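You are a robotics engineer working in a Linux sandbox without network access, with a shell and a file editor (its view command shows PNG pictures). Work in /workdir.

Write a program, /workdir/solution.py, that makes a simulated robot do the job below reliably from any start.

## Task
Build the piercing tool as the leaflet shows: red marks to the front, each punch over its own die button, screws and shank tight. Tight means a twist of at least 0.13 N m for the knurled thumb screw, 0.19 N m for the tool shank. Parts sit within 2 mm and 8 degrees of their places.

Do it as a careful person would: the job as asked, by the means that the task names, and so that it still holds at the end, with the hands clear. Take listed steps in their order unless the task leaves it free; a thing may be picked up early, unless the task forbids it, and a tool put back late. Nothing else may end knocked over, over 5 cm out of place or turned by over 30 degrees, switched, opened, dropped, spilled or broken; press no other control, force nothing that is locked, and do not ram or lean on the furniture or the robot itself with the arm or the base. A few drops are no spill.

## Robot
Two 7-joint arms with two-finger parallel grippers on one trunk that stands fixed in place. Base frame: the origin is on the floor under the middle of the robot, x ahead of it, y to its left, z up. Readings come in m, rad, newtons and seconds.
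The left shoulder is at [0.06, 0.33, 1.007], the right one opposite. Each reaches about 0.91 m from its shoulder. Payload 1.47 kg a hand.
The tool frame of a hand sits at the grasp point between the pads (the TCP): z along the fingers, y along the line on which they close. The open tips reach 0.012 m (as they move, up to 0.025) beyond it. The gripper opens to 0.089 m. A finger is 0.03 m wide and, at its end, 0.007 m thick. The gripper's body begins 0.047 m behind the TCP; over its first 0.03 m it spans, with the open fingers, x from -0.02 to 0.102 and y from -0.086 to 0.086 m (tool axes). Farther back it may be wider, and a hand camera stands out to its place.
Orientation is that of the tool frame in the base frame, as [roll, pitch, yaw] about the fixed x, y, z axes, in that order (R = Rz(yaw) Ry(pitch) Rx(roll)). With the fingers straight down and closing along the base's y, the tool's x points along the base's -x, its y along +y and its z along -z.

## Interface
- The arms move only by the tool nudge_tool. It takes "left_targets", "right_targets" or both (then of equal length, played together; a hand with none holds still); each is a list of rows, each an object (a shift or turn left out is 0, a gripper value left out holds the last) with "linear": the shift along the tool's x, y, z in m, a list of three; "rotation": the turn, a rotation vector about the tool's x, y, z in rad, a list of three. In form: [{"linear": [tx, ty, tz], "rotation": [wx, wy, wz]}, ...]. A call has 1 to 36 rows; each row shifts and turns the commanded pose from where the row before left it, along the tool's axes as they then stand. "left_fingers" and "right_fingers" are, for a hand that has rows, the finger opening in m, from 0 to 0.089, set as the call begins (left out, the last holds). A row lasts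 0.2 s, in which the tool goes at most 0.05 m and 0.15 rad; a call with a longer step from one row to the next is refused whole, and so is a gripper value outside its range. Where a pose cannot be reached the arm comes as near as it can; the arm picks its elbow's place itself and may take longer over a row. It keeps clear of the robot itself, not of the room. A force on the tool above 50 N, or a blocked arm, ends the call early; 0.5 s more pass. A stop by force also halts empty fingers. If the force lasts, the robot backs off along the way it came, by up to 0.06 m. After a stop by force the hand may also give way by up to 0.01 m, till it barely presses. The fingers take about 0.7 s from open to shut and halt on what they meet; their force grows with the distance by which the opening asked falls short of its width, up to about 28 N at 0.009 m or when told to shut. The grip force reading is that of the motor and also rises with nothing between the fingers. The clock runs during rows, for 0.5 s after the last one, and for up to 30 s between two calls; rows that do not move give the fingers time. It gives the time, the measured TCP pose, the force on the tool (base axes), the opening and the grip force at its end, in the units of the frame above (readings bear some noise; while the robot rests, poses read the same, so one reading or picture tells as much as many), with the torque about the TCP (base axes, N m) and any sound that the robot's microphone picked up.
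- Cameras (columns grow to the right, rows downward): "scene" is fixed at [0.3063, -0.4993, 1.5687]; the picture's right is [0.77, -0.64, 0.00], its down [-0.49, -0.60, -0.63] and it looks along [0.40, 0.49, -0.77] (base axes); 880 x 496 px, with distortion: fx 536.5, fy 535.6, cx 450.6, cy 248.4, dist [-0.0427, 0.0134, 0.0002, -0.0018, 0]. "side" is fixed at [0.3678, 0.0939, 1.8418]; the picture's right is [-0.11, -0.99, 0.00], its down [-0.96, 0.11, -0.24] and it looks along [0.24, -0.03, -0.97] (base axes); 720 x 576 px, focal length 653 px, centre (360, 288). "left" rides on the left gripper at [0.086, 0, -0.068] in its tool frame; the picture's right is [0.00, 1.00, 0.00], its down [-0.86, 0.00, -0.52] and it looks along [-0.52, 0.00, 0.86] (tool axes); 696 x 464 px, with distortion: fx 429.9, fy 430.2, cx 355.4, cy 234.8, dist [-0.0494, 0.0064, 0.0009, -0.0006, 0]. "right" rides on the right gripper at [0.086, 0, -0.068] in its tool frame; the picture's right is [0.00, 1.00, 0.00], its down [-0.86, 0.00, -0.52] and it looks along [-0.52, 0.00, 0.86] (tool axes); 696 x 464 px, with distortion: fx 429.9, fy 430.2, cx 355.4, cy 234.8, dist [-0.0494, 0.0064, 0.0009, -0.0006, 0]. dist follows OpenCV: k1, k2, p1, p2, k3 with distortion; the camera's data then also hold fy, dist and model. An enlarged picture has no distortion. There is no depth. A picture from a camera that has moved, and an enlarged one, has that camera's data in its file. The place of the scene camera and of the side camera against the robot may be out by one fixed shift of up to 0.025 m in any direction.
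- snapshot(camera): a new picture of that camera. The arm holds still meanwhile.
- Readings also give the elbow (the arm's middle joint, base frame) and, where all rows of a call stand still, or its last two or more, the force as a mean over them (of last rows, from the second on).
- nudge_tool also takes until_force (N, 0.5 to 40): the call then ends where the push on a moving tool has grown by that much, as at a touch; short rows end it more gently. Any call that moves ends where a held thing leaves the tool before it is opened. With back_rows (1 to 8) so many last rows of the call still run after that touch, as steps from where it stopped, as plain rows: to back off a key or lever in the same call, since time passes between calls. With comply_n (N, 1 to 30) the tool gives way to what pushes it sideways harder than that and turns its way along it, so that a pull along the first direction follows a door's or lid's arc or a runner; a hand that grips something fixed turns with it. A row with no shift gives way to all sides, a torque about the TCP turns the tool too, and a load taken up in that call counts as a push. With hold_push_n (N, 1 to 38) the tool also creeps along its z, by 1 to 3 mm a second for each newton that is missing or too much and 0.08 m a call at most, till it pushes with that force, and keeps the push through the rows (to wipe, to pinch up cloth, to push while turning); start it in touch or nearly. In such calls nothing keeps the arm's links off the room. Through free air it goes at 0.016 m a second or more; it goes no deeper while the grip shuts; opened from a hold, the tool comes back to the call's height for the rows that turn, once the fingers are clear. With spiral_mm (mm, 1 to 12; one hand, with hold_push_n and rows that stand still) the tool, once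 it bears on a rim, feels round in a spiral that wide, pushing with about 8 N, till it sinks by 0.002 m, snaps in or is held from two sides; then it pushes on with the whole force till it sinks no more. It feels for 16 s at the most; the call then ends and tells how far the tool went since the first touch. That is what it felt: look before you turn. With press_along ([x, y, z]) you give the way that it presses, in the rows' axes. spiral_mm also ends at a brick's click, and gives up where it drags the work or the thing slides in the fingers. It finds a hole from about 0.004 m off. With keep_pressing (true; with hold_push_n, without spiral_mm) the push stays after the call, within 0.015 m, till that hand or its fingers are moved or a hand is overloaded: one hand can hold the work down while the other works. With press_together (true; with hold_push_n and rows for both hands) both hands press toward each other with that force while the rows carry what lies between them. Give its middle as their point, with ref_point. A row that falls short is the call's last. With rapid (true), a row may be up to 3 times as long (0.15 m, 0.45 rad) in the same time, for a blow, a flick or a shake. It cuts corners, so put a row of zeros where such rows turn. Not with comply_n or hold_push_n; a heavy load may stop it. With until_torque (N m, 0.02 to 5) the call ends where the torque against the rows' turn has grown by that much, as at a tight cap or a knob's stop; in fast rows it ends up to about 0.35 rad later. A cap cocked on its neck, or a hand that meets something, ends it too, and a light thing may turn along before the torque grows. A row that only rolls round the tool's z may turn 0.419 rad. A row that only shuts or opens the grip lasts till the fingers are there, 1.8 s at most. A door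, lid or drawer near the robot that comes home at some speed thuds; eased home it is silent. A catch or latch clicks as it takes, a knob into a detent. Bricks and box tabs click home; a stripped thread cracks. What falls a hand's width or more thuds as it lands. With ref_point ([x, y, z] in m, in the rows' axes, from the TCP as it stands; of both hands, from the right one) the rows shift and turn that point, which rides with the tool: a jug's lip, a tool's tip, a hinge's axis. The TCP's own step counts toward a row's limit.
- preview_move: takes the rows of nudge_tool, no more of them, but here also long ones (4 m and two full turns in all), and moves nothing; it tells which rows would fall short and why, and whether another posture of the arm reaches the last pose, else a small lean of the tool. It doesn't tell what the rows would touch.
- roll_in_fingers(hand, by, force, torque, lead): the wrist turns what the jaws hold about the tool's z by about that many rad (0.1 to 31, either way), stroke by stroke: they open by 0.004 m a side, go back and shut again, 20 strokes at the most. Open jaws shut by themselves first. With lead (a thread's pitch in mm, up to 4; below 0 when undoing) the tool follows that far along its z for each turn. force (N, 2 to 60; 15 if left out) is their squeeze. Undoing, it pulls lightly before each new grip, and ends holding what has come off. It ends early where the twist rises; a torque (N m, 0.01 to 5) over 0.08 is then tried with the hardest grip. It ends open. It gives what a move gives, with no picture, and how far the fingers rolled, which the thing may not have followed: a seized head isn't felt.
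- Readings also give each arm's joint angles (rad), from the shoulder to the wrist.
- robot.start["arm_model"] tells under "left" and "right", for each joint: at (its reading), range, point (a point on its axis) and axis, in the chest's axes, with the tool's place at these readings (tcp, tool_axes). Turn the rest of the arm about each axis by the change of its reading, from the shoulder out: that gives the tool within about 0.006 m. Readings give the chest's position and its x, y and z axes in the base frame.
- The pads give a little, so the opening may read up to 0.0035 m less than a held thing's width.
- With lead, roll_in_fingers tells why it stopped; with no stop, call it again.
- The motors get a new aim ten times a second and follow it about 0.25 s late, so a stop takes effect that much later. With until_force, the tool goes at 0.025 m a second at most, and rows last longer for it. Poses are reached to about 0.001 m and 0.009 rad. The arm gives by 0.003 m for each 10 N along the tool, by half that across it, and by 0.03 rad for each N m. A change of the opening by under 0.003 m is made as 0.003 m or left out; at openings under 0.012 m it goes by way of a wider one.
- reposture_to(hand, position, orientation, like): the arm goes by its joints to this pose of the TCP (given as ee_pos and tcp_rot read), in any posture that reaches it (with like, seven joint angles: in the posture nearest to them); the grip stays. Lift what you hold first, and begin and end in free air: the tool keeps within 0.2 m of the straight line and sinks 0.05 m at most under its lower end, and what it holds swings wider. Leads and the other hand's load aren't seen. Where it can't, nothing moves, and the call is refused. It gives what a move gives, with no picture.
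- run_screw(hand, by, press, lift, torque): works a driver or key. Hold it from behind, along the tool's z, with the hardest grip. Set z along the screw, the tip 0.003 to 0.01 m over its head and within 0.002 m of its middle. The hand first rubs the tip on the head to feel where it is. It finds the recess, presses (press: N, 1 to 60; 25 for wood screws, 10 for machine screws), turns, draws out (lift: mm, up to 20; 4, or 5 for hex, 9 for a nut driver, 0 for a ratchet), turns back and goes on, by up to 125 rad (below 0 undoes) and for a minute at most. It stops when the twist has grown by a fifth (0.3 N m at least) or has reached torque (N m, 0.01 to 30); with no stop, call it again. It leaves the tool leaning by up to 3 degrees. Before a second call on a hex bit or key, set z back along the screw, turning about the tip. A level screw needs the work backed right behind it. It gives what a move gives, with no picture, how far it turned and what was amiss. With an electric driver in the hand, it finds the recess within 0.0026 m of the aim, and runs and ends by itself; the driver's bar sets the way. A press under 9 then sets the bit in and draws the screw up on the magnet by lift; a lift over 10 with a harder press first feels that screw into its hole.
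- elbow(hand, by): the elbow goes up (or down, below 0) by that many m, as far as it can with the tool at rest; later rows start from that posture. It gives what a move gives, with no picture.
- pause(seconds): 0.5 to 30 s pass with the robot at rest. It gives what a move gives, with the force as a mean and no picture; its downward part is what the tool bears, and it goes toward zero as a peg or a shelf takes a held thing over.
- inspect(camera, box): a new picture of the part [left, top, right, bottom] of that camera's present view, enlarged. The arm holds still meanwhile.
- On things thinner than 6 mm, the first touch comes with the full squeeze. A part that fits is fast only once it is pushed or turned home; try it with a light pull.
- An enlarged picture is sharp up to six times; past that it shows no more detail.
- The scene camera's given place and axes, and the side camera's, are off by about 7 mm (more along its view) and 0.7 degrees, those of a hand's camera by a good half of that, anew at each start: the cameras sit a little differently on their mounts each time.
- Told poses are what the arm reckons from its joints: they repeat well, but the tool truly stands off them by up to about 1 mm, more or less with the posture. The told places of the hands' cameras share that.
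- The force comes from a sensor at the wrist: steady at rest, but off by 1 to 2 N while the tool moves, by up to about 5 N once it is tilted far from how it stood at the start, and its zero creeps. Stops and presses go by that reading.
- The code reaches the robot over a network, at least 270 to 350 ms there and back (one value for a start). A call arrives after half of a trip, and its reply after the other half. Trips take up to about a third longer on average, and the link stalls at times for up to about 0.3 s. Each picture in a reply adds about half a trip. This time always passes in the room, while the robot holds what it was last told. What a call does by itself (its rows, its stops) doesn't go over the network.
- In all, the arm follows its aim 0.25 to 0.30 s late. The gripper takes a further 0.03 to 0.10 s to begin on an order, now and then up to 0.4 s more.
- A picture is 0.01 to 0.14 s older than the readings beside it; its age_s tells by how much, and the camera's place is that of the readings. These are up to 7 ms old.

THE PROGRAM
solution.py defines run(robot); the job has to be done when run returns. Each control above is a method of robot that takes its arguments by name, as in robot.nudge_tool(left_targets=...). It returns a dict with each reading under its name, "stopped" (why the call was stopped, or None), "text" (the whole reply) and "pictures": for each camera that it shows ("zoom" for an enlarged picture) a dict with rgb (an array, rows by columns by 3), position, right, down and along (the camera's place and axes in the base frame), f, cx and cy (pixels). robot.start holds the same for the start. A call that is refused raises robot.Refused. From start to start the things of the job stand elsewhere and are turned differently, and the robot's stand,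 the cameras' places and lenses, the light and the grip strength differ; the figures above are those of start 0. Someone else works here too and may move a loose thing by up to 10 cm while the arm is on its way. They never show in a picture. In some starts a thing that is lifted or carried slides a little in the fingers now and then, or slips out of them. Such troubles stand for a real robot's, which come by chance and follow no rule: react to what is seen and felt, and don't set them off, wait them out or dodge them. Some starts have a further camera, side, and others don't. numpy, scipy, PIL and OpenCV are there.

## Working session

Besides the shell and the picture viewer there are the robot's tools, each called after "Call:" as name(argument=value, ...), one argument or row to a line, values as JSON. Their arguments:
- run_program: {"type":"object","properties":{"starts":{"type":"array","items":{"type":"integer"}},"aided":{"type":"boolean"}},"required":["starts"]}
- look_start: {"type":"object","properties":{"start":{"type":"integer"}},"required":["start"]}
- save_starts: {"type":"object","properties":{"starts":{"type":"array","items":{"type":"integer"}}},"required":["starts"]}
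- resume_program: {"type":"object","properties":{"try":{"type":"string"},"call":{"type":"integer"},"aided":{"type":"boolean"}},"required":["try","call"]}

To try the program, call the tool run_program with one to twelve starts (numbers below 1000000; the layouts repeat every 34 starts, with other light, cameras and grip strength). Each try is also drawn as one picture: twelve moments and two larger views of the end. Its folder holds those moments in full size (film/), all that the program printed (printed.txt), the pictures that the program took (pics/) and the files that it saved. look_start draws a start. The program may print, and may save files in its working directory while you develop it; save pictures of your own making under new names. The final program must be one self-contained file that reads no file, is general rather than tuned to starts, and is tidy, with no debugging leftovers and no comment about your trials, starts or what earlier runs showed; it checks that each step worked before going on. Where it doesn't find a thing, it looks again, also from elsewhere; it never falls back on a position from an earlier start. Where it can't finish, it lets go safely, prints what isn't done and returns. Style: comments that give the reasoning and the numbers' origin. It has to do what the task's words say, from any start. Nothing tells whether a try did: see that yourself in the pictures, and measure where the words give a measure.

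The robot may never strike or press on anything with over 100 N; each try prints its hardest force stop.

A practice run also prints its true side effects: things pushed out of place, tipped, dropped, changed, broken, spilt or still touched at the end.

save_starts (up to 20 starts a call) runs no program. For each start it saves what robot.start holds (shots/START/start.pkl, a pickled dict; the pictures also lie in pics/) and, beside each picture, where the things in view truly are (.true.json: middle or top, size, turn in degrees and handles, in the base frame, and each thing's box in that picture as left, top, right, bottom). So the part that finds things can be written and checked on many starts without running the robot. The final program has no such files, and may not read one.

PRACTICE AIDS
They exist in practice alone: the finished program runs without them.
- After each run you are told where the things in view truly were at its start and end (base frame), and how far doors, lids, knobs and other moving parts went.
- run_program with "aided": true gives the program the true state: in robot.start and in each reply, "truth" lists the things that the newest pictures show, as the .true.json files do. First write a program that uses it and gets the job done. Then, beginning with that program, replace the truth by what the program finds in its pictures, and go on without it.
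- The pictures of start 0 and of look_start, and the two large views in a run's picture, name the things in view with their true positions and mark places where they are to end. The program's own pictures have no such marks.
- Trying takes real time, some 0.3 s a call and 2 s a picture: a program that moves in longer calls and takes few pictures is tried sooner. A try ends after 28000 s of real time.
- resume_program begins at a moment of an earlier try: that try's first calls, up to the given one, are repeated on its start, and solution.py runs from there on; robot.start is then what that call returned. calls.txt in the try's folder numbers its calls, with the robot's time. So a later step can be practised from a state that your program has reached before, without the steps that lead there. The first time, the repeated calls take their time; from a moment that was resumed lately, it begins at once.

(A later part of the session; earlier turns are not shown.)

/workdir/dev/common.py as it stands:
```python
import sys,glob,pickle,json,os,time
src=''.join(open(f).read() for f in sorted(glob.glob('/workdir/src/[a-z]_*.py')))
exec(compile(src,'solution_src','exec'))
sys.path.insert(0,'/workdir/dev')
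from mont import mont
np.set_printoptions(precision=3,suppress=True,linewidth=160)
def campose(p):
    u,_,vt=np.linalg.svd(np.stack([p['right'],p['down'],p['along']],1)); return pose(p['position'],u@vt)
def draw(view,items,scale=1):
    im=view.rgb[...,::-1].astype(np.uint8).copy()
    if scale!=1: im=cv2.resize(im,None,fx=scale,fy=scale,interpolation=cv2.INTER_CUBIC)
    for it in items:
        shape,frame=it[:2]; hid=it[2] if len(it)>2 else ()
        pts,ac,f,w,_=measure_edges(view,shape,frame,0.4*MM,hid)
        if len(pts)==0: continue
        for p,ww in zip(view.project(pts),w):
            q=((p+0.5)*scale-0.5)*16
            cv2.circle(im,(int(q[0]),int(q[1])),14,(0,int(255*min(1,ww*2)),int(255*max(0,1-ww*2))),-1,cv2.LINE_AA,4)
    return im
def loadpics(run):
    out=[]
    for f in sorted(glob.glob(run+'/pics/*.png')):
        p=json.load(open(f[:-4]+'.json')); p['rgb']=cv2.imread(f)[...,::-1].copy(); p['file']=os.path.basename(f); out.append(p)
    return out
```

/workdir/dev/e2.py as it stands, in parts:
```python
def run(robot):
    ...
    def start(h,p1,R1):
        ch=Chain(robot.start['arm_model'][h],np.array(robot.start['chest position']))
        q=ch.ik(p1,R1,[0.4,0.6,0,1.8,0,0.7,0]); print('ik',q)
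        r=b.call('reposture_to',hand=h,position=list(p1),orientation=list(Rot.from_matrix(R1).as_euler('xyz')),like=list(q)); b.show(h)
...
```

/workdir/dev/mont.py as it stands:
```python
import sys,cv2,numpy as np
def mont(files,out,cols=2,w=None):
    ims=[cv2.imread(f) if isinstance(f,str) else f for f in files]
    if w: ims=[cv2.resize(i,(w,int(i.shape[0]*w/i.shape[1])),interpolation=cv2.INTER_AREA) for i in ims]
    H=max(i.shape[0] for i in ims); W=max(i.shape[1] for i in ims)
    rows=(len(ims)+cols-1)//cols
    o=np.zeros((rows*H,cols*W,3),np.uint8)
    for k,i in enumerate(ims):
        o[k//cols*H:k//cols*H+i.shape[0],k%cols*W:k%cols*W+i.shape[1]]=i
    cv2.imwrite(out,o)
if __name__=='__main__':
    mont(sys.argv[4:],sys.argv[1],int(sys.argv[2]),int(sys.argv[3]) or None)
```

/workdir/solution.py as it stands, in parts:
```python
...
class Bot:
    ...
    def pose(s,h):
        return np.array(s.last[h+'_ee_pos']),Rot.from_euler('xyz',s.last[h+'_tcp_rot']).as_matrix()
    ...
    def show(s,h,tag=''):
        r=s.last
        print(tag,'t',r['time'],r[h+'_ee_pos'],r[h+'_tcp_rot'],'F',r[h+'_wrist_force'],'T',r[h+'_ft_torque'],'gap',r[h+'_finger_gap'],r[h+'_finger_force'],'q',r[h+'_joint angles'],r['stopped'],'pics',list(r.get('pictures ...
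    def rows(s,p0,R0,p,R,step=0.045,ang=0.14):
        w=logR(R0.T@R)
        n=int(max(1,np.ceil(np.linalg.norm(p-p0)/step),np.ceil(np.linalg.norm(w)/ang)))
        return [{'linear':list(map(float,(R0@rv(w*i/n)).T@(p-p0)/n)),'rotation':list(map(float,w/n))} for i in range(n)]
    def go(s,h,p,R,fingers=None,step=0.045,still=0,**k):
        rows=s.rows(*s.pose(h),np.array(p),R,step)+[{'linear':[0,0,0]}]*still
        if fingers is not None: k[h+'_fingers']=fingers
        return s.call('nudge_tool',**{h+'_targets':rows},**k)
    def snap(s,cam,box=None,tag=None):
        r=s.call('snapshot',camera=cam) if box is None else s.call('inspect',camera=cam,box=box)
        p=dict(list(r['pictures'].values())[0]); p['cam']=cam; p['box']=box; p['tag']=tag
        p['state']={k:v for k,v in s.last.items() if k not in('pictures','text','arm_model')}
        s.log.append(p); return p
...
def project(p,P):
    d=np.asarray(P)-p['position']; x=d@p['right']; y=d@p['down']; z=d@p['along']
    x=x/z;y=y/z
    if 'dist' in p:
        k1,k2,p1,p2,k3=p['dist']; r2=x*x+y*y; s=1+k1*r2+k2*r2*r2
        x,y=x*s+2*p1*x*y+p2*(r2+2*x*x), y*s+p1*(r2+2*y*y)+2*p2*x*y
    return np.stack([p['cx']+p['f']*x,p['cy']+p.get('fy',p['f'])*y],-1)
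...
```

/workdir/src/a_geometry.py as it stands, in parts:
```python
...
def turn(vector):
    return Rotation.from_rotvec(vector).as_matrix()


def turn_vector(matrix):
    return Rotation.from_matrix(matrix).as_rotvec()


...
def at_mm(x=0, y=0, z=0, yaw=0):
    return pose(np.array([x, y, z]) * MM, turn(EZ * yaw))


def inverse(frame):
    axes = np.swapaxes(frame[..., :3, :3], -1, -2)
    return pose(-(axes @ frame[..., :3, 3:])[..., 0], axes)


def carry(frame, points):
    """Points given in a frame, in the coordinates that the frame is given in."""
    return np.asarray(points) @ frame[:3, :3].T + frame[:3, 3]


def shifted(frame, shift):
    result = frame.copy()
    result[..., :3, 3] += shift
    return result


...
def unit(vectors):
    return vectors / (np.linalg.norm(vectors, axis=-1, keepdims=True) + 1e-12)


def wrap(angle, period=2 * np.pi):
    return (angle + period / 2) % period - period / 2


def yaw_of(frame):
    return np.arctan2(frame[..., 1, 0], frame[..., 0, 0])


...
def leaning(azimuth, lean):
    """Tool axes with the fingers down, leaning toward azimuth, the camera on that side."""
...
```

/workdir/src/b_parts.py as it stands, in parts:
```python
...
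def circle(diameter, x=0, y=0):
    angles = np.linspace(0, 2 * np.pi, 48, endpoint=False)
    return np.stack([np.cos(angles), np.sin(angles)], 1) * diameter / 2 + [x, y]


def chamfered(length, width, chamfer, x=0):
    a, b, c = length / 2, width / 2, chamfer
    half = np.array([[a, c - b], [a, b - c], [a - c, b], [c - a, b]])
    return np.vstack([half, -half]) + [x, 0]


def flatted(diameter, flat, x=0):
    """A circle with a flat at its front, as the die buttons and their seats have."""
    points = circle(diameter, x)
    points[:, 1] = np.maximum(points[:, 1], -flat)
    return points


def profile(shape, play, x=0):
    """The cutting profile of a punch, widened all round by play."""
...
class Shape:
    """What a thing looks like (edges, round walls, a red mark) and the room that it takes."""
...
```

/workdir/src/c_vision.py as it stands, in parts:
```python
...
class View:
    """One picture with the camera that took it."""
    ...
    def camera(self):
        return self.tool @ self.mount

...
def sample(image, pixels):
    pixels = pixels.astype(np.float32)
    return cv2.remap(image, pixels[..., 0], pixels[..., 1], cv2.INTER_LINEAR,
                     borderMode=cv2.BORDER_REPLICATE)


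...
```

View /workdir/v/a.png

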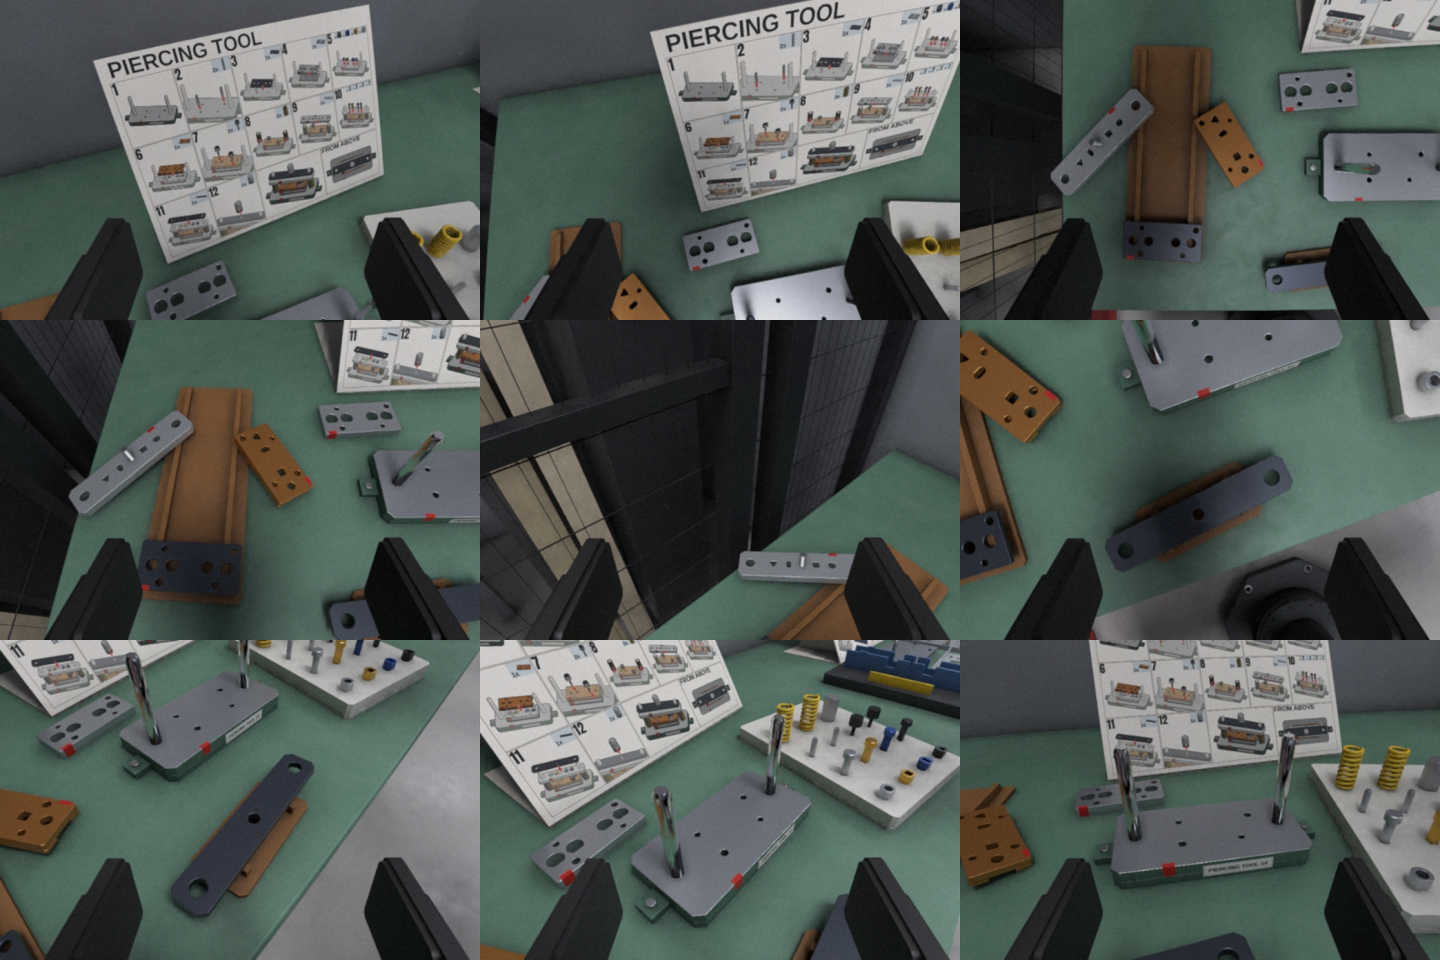

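```bash
cd /workdir/src; cat > d_arm.py <<'EOF'


# ---------------------------------------------------------------- the arms
# From robot.start["arm_model"]: stretched, the wrist is 0.649 m from the shoulder;
# it sits 0.247 m behind the TCP and 0.076 m beside the tool's axis.
STRETCH, WRIST_BACK, WRIST_ASIDE = 0.649, 0.2468, 0.076
OPEN = 0.089


def tip_reach(gap):
    """How far the fingertips are beyond the TCP: they swing on links of 55 mm."""
    return (np.sqrt(55 ** 2 - (gap / MM / 2 - 9) ** 2) - 30) * MM


def hand_solids(gap):
    return []


def split_spin(axes):
    """Tool axes as a turn about the vertical and the lean that is left over."""
    way = np.cross(-EZ, axes[:, 2])
    lean = unit(way) * np.arctan2(np.linalg.norm(way), -axes[2, 2])
    spin = yaw_of(turn(-lean) @ axes)
    return spin, turn(-spin * EZ) @ lean


class Arm:
    """One arm with its gripper and hand camera."""

    def __init__(self, robot, name):
        self.robot, self.name = robot, name
        start = robot.start
        self.shoulder = np.add(start['arm_model'][name]['point'][0], start['chest position'])
        self.side = np.sign(self.shoulder[1])
        self.read(start)
        self.aim = self.tool
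        picture = start['pictures'][name]
        self.size = np.array(picture['rgb'].shape[1::-1])
        self.told_mount = inverse(self.tool) @ self.told_camera(picture)
        self.mount = self.told_mount.copy()
        self.wide_view = View(picture, self.tool, self.mount)

    def read(self, reply):
        def value(key):
            return np.array(reply[f'{self.name}_{key}'])
        self.tool = pose(value('ee_pos'), Rotation.from_euler('xyz', value('tcp_rot')).as_matrix())
        self.force, self.torque = value('wrist_force'), value('ft_torque')
        self.gap, self.joints = float(value('finger_gap')), value('joint angles')
        self.stopped = reply['stopped']

    # ---- looking

    @staticmethod
    def told_camera(picture):
        axes = np.stack([picture['right'], picture['down'], picture['along']], 1)
        return pose(picture['position'], Rotation.from_matrix(axes).as_matrix())

    def look(self, points=None, margin=8 * MM):
        """A picture, enlarged to these points if any are given."""
        frame = None
        if points is not None:
            self.wide_view.tool = self.tool
            pixels = self.wide_view.project(points)
            near = np.linalg.norm(points - self.wide_view.camera[:3, 3], axis=1).min()
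            half = np.ptp(pixels, axis=0) / 2 + margin / near * self.wide_view.focal
            share = max((2 * half / self.size).max(), 1 / 6)
            if share < 0.9:
                half = share * self.size / 2
                middle = np.clip((pixels.min(0) + pixels.max(0)) / 2, half, self.size - half)
                frame = [int(v) for v in np.r_[middle - half, middle + half]]
        if frame:
            picture = self.robot.inspect(camera=self.name, box=frame)['pictures']['zoom']
        else:
            picture = self.robot.snapshot(camera=self.name)['pictures'][self.name]
        tool = self.told_camera(picture) @ inverse(self.told_mount)
        return View(picture, tool, self.mount, hand_solids(self.gap))

    def viewpoint(self, target, distance, swing=0.0, lean=31 * DEG):
        """The tool pose that aims the camera at target; with a lean of 31 degrees it looks straight down."""
        axes = leaning(self.bearing(target) + swing, lean)
        return pose(target - axes @ (self.mount[:3, 3] + distance * self.mount[:3, 2]), axes)

    # ---- reach

    def bearing(self, place):
        way = np.asarray(place) - self.shoulder
        return np.arctan2(way[..., 1], way[..., 0])

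    def spare_reach(self, tools):
        """How much farther the wrist could go than these tool poses need."""
        way = tools[..., :3, 3] - WRIST_BACK * tools[..., :3, 2] - self.shoulder
        along = (way * tools[..., :3, 2]).sum(-1)
        across = np.sqrt((way * way).sum(-1) - along ** 2)
        return STRETCH - np.hypot(along, across - WRIST_ASIDE)

    def twist(self, tools):
        """About what the last joint reads at these poses; it ends at 175 degrees."""
        z = tools[..., :3, 2]
        way = tools[..., :3, 3] - WRIST_BACK * z - self.shoulder
        return np.arctan2(-(way * tools[..., :3, 1]).sum(-1), (way * tools[..., :3, 0]).sum(-1))

    # ---- moving

    def path(self, start, goal, step=40 * MM, swing=0.13):
        """Poses on the way to goal. The tool turns the way that keeps off the last joint's end."""
        (spin0, lean0), (spin1, lean1) = split_spin(start[:3, :3]), split_spin(goal[:3, :3])
        bearing0, bearing1 = self.bearing(start[:3, 3]), self.bearing(goal[:3, 3])
        spin = wrap(spin1 - bearing1) - wrap(spin0 - bearing0) + bearing1 - bearing0
        way = goal[:3, 3] - start[:3, 3]
        rows = max(np.linalg.norm(way) / step, np.hypot(spin, np.linalg.norm(lean1 - lean0)) / swing)
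        # A gentle start and end keep what is held from sliding.
        speeds = np.ones(max(1, int(np.ceil(rows))))
        if rows > 1.5:
            speeds = np.r_[0.35, 0.7, speeds[2:], 0.7, 0.35]
        share = np.cumsum(speeds)[:, None] / speeds.sum()
        axes = turn((spin0 + share * spin) * EZ) @ turn(lean0 + share * (lean1 - lean0)) @ leaning(0., 0.)
        return list(pose(start[:3, 3] + share * way, axes))

    def follow(self, poses, fingers=None, **options):
        """Run through these poses. Returns why the move ended early, if it did."""
        if fingers is not None:
            options[self.name + '_fingers'] = float(np.clip(fingers, 0, OPEN))
        for first in range(0, len(poses), 36):
            rows = []
            for goal in poses[first:first + 36]:
                step = inverse(self.aim) @ goal
                rows.append({'linear': step[:3, 3].tolist(),
                             'rotation': turn_vector(step[:3, :3]).tolist()})
                self.aim = goal
            self.read(self.robot.nudge_tool(**{self.name + '_targets': rows}, **options))
            if self.stopped:
                self.aim = self.tool
                break
        return self.stopped

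    def move(self, goal, step=40 * MM, **options):
        return self.follow(self.path(self.aim, goal, step), **options)

    def set_fingers(self, gap):
        return self.follow([self.aim], fingers=gap)

    def straighten(self, goal):
        """Go to goal by the joints, into the plain posture with the elbow up."""
        bearing = -self.side * self.bearing(goal[:3, 3])
        self.read(self.robot.reposture_to(
            hand=self.name, position=goal[:3, 3].tolist(),
            orientation=Rotation.from_matrix(goal[:3, :3]).as_euler('xyz').tolist(),
            like=[float(bearing), 0.3, 0, 1.8, 0, 0.7, 0]))
        self.aim = goal
EOF
cd ../dev; cat > build.sh <<'EOF'
#!/bin/bash
# usage: build.sh [extra files]; concatenates the sources into solution.py
cd /workdir; cat src/[a-z]_*.py "$@" > solution.py; python3 -m py_compile solution.py && rm -rf __pycache__; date
EOF
chmod +x build.sh; cat > e3.py <<'EOF'

def run(robot):
    import pickle
    L,R=Arm(robot,'left'),Arm(robot,'right')
    L.straighten(pose([0.62,0.2,0.98],leaning(-15*DEG,25*DEG))); print(L.joints)
    R.straighten(pose([0.62,-0.3,1.05],leaning(0.,25*DEG))); print(R.joints)
    pl=np.array([0.72,0.0,0.93]); R0=leaning(-40*DEG,80*DEG)
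    L.move(pose(pl,R0)); print(L.joints,L.stopped)
    t=pl-R0[:,2]*0.055
    R.move(shifted(R.viewpoint(t,0.36,15*DEG),[0,-0.1,0.03]));R.move(R.viewpoint(t,0.36,15*DEG)); print(R.joints,R.stopped)
    out=[]
    for roll,g in [(0,0.089),(0,0.056),(0,0.018),(45,0.018),(90,0.018),(90,0.089)]:
        a=L.aim; n=6; b=pose(pl,R0@turn(EZ*roll*DEG)); w=turn_vector(a[:3,:3].T@b[:3,:3])
        L.follow([a@pose(axes=turn(w*(i+1)/n)) for i in range(n)],fingers=g); print(L.joints,L.stopped,L.gap)
        v=R.look(t+0.1*np.array([[1,0,0],[0,1,0],[-1,0,0],[0,-1,0.]]),0.0); out.append((dict(vars(v)),L.tool,L.gap))
        if roll==0: v=L.look(); out.append((dict(vars(v)),L.tool,L.gap))
    pickle.dump(out,open('log.pkl','wb'))
EOF
./build.sh dev/e3.py
```

```text
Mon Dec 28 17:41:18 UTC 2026
```

Call:
run_program(
  starts=[0],
  aided=true,
)

```text
start 0: the program ran to its end; ended at 33 s after 20 calls; force stops 0; side effects: none; picture: runs/008_start0/film.png
truly, at the start (base frame, m): packing plate middle [0.603, 0.369, 0.761], turned -93.0 degrees; die plate middle [0.828, 0.133, 0.746], turned -85.0 degrees; stripper plate middle [0.745, 0.269, 0.755], turned 31.0 degrees; punch holder middle [0.749, 0.463, 0.767], turned 134.0 degrees; backing plate middle [0.555, 0.122, 0.762], turned -84.0 degrees; round die button middle [0.597, -0.129, 0.77], turned -102.0 degrees; round punch middle [0.655, -0.142, 0.772], turned -102.0 degrees; square die button middle [0.587, -0.178, 0.77], turned -102.0 degrees; square punch middle [0.645, -0.191, 0.772], turned -102.0 degrees; oblong die button middle [0.576, -0.227, 0.77], turned -102.0 degrees; oblong punch middle [0.634, -0.24, 0.772], turned -102.0 degrees; triangular die button middle [0.566,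 -0.276, 0.77], turned -102.0 degrees; triangular punch middle [0.624, -0.288, 0.772], turned -102.0 degrees; dowel pin middle [0.709, -0.153, 0.769], turned -102.0 degrees; die spring middle [0.767, -0.166, 0.792], turned -102.0 degrees; dowel pin middle [0.698, -0.202, 0.769], turned -102.0 degrees
truly, at the end (base frame, m): packing plate middle [0.603, 0.369, 0.761], turned -93.0 degrees; die plate middle [0.828, 0.133, 0.746], turned -85.0 degrees; stripper plate middle [0.745, 0.269, 0.755], turned 31.0 degrees; punch holder middle [0.749, 0.463, 0.767], turned 134.0 degrees; backing plate middle [0.555, 0.122, 0.762], turned -84.0 degrees; round die button middle [0.597, -0.129, 0.77], turned -102.0 degrees; round punch middle [0.655, -0.142, 0.772], turned -102.0 degrees; square die button middle [0.587, -0.178, 0.77], turned -102.0 degrees; square punch middle [0.645, -0.191, 0.772], turned -102.0 degrees; oblong die button middle [0.576, -0.227, 0.77], turned -102.0 degrees; oblong punch middle [0.634, -0.24, 0.772], turned -102.0 degrees; triangular die button middle [0.566, -0.276, 0.77], turned -102.0 degrees; triangular punch middle [0.624, -0.288, 0.772], turned -102.0 degrees; dowel pin middle [0.709, -0.153, 0.769], turned -102.0 degrees; die spring middle [0.767, -0.166, 0.792], turned -102.0 degrees; dowel pin middle [0.698, -0.202, 0.769], turned -102.0 degrees
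[ 0.236  0.07  -0.01   2.086  0.028  0.548 -0.056]
[ 0.178 -0.038 -0.115  2.004 -0.042  0.738  0.084]
[-0.321  1.134  0.976  1.843 -0.244 -0.7   -0.738] None
[ 0.349  0.403  0.176  1.061  0.091  1.166 -0.314] None
[-0.323  1.136  0.976  1.845 -0.246 -0.7   -0.737] None 0.0889
[-0.323  1.136  0.976  1.845 -0.246 -0.7   -0.737] None 0.0561
[-0.323  1.136  0.976  1.845 -0.246 -0.7   -0.737] None 0.018
[-0.152  0.984  0.672  1.81  -0.393 -0.759 -1.129] None 0.018
[ 0.033  0.904  0.389  1.777 -0.464 -0.822 -1.639] None 0.018
[ 0.031  0.904  0.391  1.775 -0.466 -0.819 -1.635] None 0.0889
```

```bash
cd /workdir/dev; cat >> common.py <<'EOF'
def asview(d):
    v=View.__new__(View); v.__dict__.update(d); return v
def rectify(v,frame,xr,yr,ppm=4,grid=10,gamma=1):
    xs=np.arange(xr[0],xr[1],1/ppm); ys=np.arange(yr[1],yr[0],-1/ppm)
    X,Y=np.meshgrid(xs,ys); P=carry(frame,np.stack([X,Y,0*X],-1)*MM)
    im=(255*(sample(v.rgb,v.project(P))/255)**gamma)[...,::-1].astype(np.uint8).copy(); o=im.copy()
    for x in range(int(np.ceil(xr[0]/grid))*grid,int(xr[1]),grid):
        u=int((x-xr[0])*ppm); cv2.line(o,(u,0),(u,9999),(0,255,255) if x else (0,0,255),1)
    for y in range(int(np.ceil(yr[0]/grid))*grid,int(yr[1]),grid):
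        u=int((yr[1]-y)*ppm); cv2.line(o,(0,u),(9999,u),(0,255,255) if y else (0,0,255),1)
    im=cv2.addWeighted(im,0.78,o,0.22,0)
    for x in range(int(np.ceil(xr[0]/grid/2))*grid*2,int(xr[1]),2*grid): cv2.putText(im,str(x),(int((x-xr[0])*ppm),12),0,0.4,(0,0,255),1)
    for y in range(int(np.ceil(yr[0]/grid/2))*grid*2,int(yr[1]),2*grid): cv2.putText(im,str(y),(0,int((yr[1]-y)*ppm)),0,0.4,(0,0,255),1)
    return im
EOF
cat > m2.py <<'EOF'
from common import *
log=pickle.load(open('/workdir/runs/008_start0/log.pkl','rb'))
ims=[]
for i in (0,2,3):
    d,T,g=log[i]; ims.append(rectify(asview(d),T@pose([0.014,0,0],np.array([[0,0,1],[1,0,0],[0,1,0.]])),(-95,95),(-150,40),3.5,gamma=0.55))
    print(carry(inverse(T),asview(d).camera[:3,3]))
d,T,g=log[5]; print(carry(inverse(T),asview(d).camera[:3,3])); s=np.sign(carry(inverse(T),asview(d).camera[:3,3])[1])
ims.append(rectify(asview(d),T@pose([0,s*0.018,0],np.array([[1,0,0],[0,0,1],[0,1,0.]])),(-70,120),(-150,40),3.5,gamma=0.55))
mont(ims,'/workdir/v/a.png',2)
EOF
python3 m2.py
```

```text
[ 0.353 -0.001 -0.119]
[ 0.353 -0.001 -0.119]
[ 0.087 -0.    -0.068]
[ 0.087 -0.    -0.068]
```

View /workdir/v/a.png

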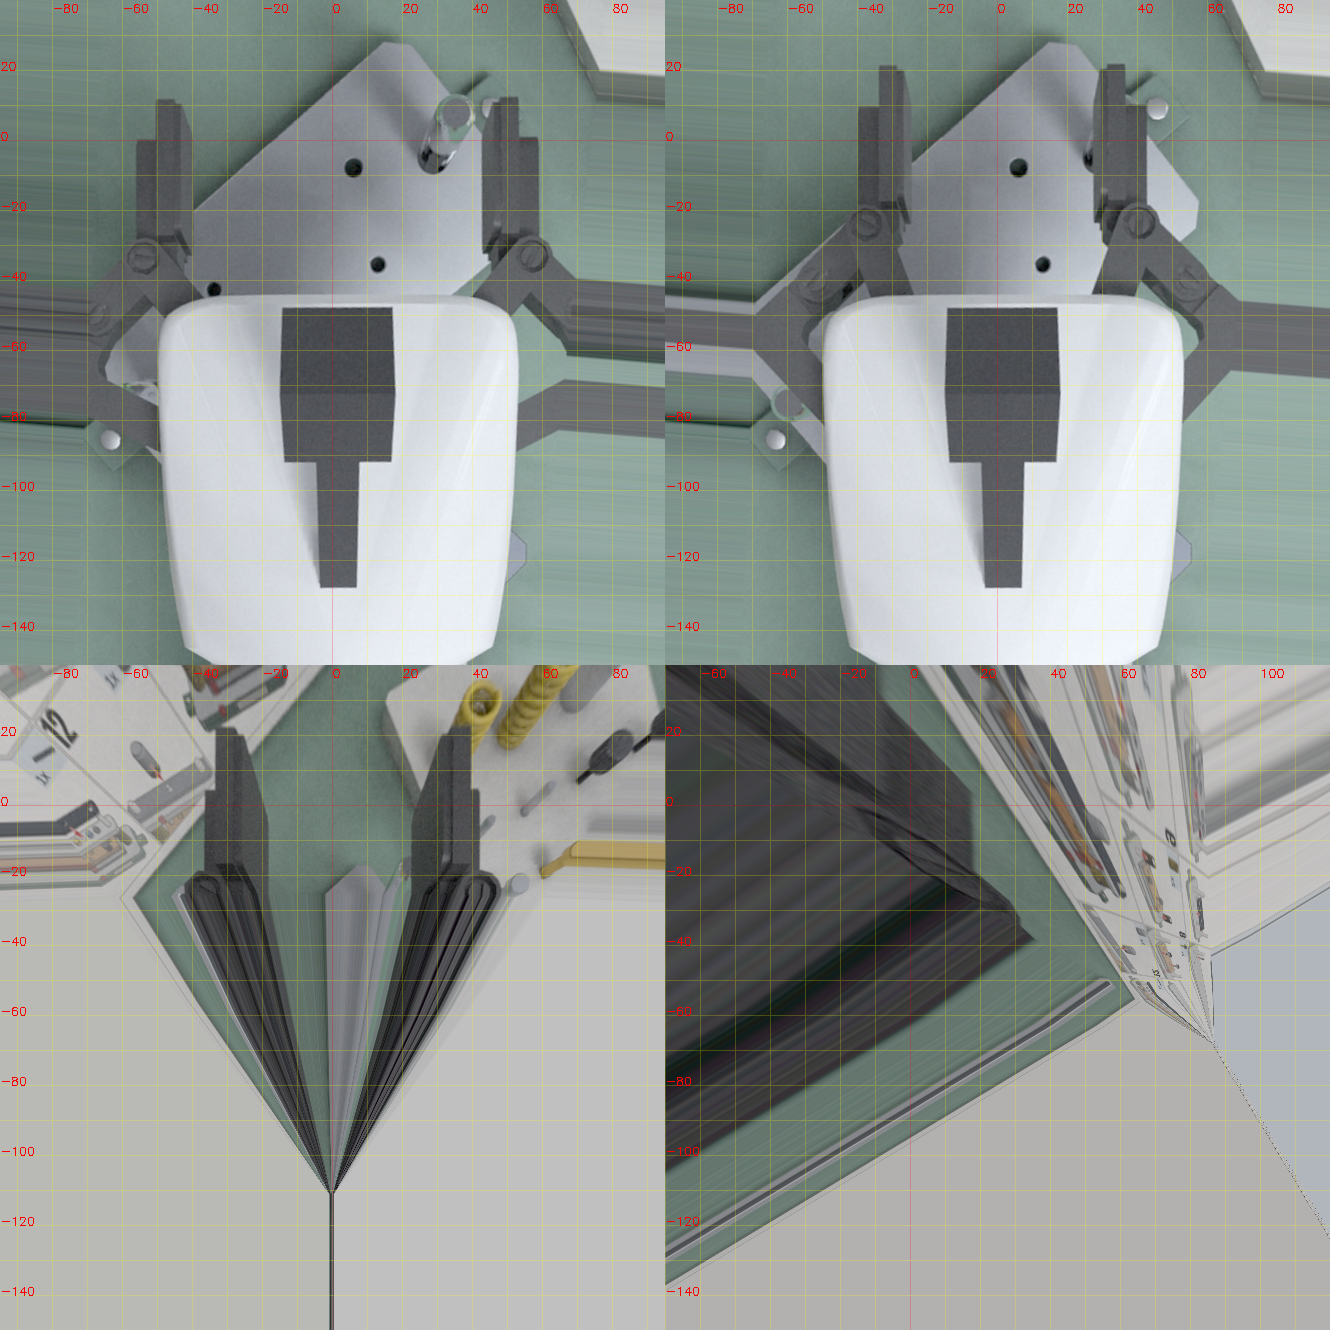

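```bash
cd /workdir/dev; cat > m2.py <<'EOF'
from common import *
log=pickle.load(open('/workdir/runs/008_start0/log.pkl','rb'))
ims=[]
d,T,g=log[4]; ims.append(rectify(asview(d),T@pose([0.014,0,0],np.array([[0,0,1],[1,0,0],[0,1,0.]])),(-80,80),(-120,40),4,gamma=0.55))
d,T,g=log[7]; print(carry(inverse(T),asview(d).camera[:3,3])); s=np.sign(carry(inverse(T),asview(d).camera[:3,3])[1])
ims.append(rectify(asview(d),T@pose([0,s*0.012,0],np.array([[1,0,0],[0,0,1],[0,1,0.]])),(-50,110),(-120,40),4,gamma=0.55))
d,T,g=log[1]
ims.append(rectify(asview(d),T@pose([0,0.0445,0],np.array([[1,0,0],[0,0,1],[0,1,0.]])),(-30,30),(-30,30),7,5,gamma=0.45))
d,T,g=log[3]
ims.append(rectify(asview(d),T@pose([0,0.028,0],np.array([[1,0,0],[0,0,1],[0,1,0.]])),(-30,30),(-30,30),7,5,gamma=0.45))
cv2.imwrite('/workdir/v/a.png',np.vstack([np.hstack(ims[:2]),np.pad(np.hstack(ims[2:]),((0,0),(0,440),(0,0)))]))
EOF
python3 m2.py
```

```text
[-0.004 -0.354 -0.117]
```

View /workdir/v/a.png

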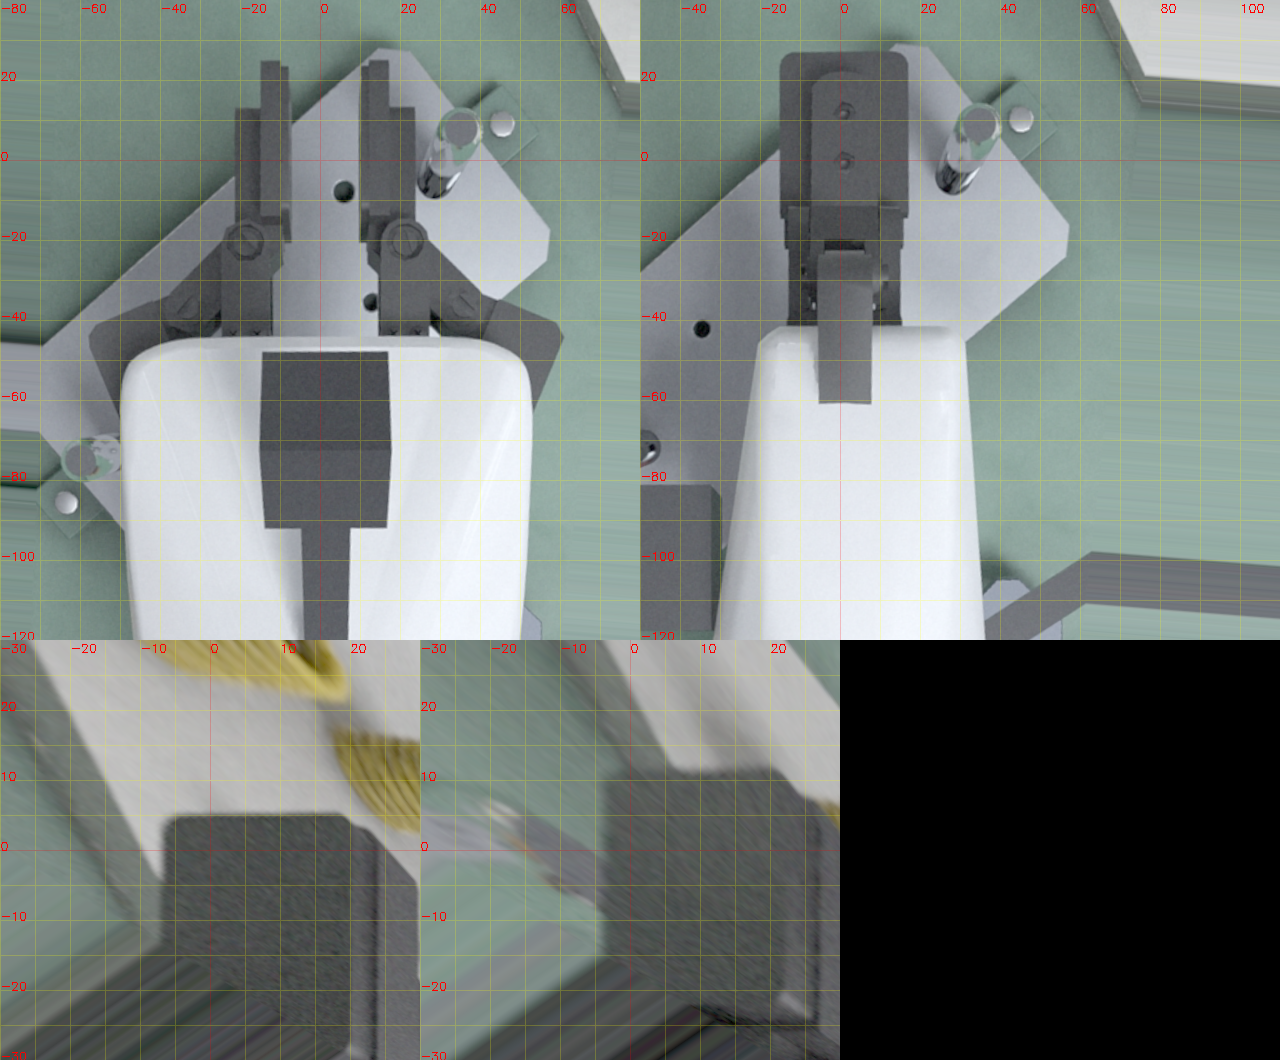

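```bash
cd /workdir/dev; cat > m3.py <<'EOF'
from common import *
log=pickle.load(open('/workdir/runs/004_start2/log.pkl','rb'))
mount=np.eye(4)
V={}
for p in log:
    if p['tag'].startswith('tray'): V.setdefault(p['tag'],[]).append(View(p,campose(p),mount))
loops=[(chamfered(200,260,5)+[0,0],0)]
for i,s in enumerate(STATIONS):
    x=-75+50*i
    loops+=[(flatted(17.6,6.8,x)+[0,-100],13),(profile(s,0.5,x)+[0,-100],13),(circle(16,x,-40.5),33)]
loops+=[(circle(5.6,x,15.5),29) for x in(-75,-25)]
TR=Shape([box((-100,100),(-130,130),(-24,0))],loops)
yaw=-102*DEG
F0=pose([0.614,-0.127,0.764],turn(EZ*yaw))@at_mm(75,100)
al=sum(V.values(),[])
F,s=fit(al[:9],TR,F0,[4,4,3,3,3,2,2,2,1,1,1,1,.6,.6,.6,.4,.4,.4,.4],[.01]*3+[.001,.001,.02],mount=mount)
print((F[:3,3]-F0[:3,3])*1e3,yaw_of(F)/DEG,s,mount[:3,3]*1e3,turn_vector(mount[:3,:3])/DEG)
ims=[rectify(V['tray'][0],F,(-110,110),(-140,140),2.4)]
def side(v,x,y,zr,w=17,ppm=9):
    c=carry(F,np.array([x,y,0])*MM); d=v.camera[:3,3]-c; d[2]=0; d=unit(d)
    return rectify(v,pose(c,np.stack([np.cross(EZ,d),EZ,d],1)),(-w,w),zr,ppm,5,gamma=0.8)
row=[side(V['tray10'][1],-75,-40.5,(-5,65),13),side(V['tray20'][1],-75,15.5,(-5,65),8),side(V['tray21'][1],25,15.5,(-5,65),14),side(V['tray30'][1],-25,75.5,(-5,65)),side(V['tray31'][1],25,75.5,(-5,65))]
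a=np.hstack(row)
tops=[rectify(V[t][0],F@at_mm(0,0,z),(x-16,x+16),(y-16,y+16),7,5,0.8) for t,x,y,z in [('tray10',-75,-40.5,34),('tray20',-75,15.5,29),('tray21',25,15.5,34),('tray30',-25,75.5,56),('tray31',25,75.5,40)]]
b=np.hstack(tops)
W=max(a.shape[1],b.shape[1]); pad=lambda i:np.pad(i,((0,0),(0,W-i.shape[1]),(0,0)))
cv2.imwrite('/workdir/v/a.png',np.vstack([pad(a),pad(b)]))
pickle.dump((F,mount),open('/tmp/tray.pkl','wb'))
# left camera, start 0
log=loadpics('/workdir/runs/006_start0')[4:]
mount=np.eye(4); W=[View(p,campose(p),mount) for p in log]
B,s=fit(W[:1],BASE,pose([0.713,0.031,0.76],turn(EZ*-90*DEG)),[8,8,6,4,3,2,1,1],[.03,.03,.002,.001,.001,.1])
B,s=fit(W[:6]+W[8:10],BASE,B,[4,4,3,3,2,2,2,2]+[1]*10,[.03]*3+[.001,.001,.1],mount=mount)
print(B[:3,3],yaw_of(B)/DEG,s,mount[:3,3]*1e3,turn_vector(mount[:3,:3])/DEG)
ims.append(rectify(W[4],B@pose(axes=turn(EX*np.pi/2)),(-130,130),(-30,110),3))
ims.append(rectify(W[8],pose([0.7,0.37,0.758],turn(EZ*-93*DEG)),(-80,80),(-150,210),2))
ims.append(rectify(W[11],pose([0.555,0.122,0.746],turn(EZ*-84*DEG)),(-110,110),(-50,50),3))
cv2.imwrite('/workdir/v/b.png',np.hstack([np.pad(i,((0,730-i.shape[0]),(0,0),(0,0))) for i in [ims[0],np.vstack([ims[1],np.pad(ims[3],((0,0),(0,120),(0,0)))]),ims[2]]]))
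# leaflet corners
def tri(obs):
    A=np.zeros((3,3));b=np.zeros(3)
    for v,px in obs:
        px=np.array(px)*696/480
        xy=cv2.undistortPoints(px.reshape(1,1,2),np.array([[v.focal[0],0,v.centre[0]],[0,v.focal[1],v.centre[1]],[0,0,1]]),np.array(v.lens,float))[0,0]
        d=unit(v.camera[:3,:3]@np.r_[xy,1]); M=np.eye(3)-np.outer(d,d); A+=M;b+=M@v.camera[:3,3]
        if len(obs)==1: return v.camera[:3,3]+d*(0.74-v.camera[2,3])/d[2]
    return np.linalg.solve(A,b)
print('leaflet',tri([(W[6],(93,60)),(W[7],(170,32))]),tri([(W[6],(168,264))]),tri([(W[7],(222,211))]),tri([(W[6],(384,174))]),tri([(W[7],(443,154))]))
EOF
python3 m3.py
```

```text
[-0.524  2.797 -2.218] -101.80374369817801 0.7847300030577248 [-1.623  2.065  0.067] [-0.021 -0.266 -0.178]
[0.712 0.031 0.763] -89.99769489872054 0.775435743080453 [-2.196 -0.458  1.598] [-0.241 -0.526  0.19 ]
leaflet [1.037 0.169 1.008] [0.89  0.158 0.74 ] [0.89  0.157 0.74 ] [ 0.924 -0.268  0.74 ] [ 0.922 -0.268  0.74 ]
```

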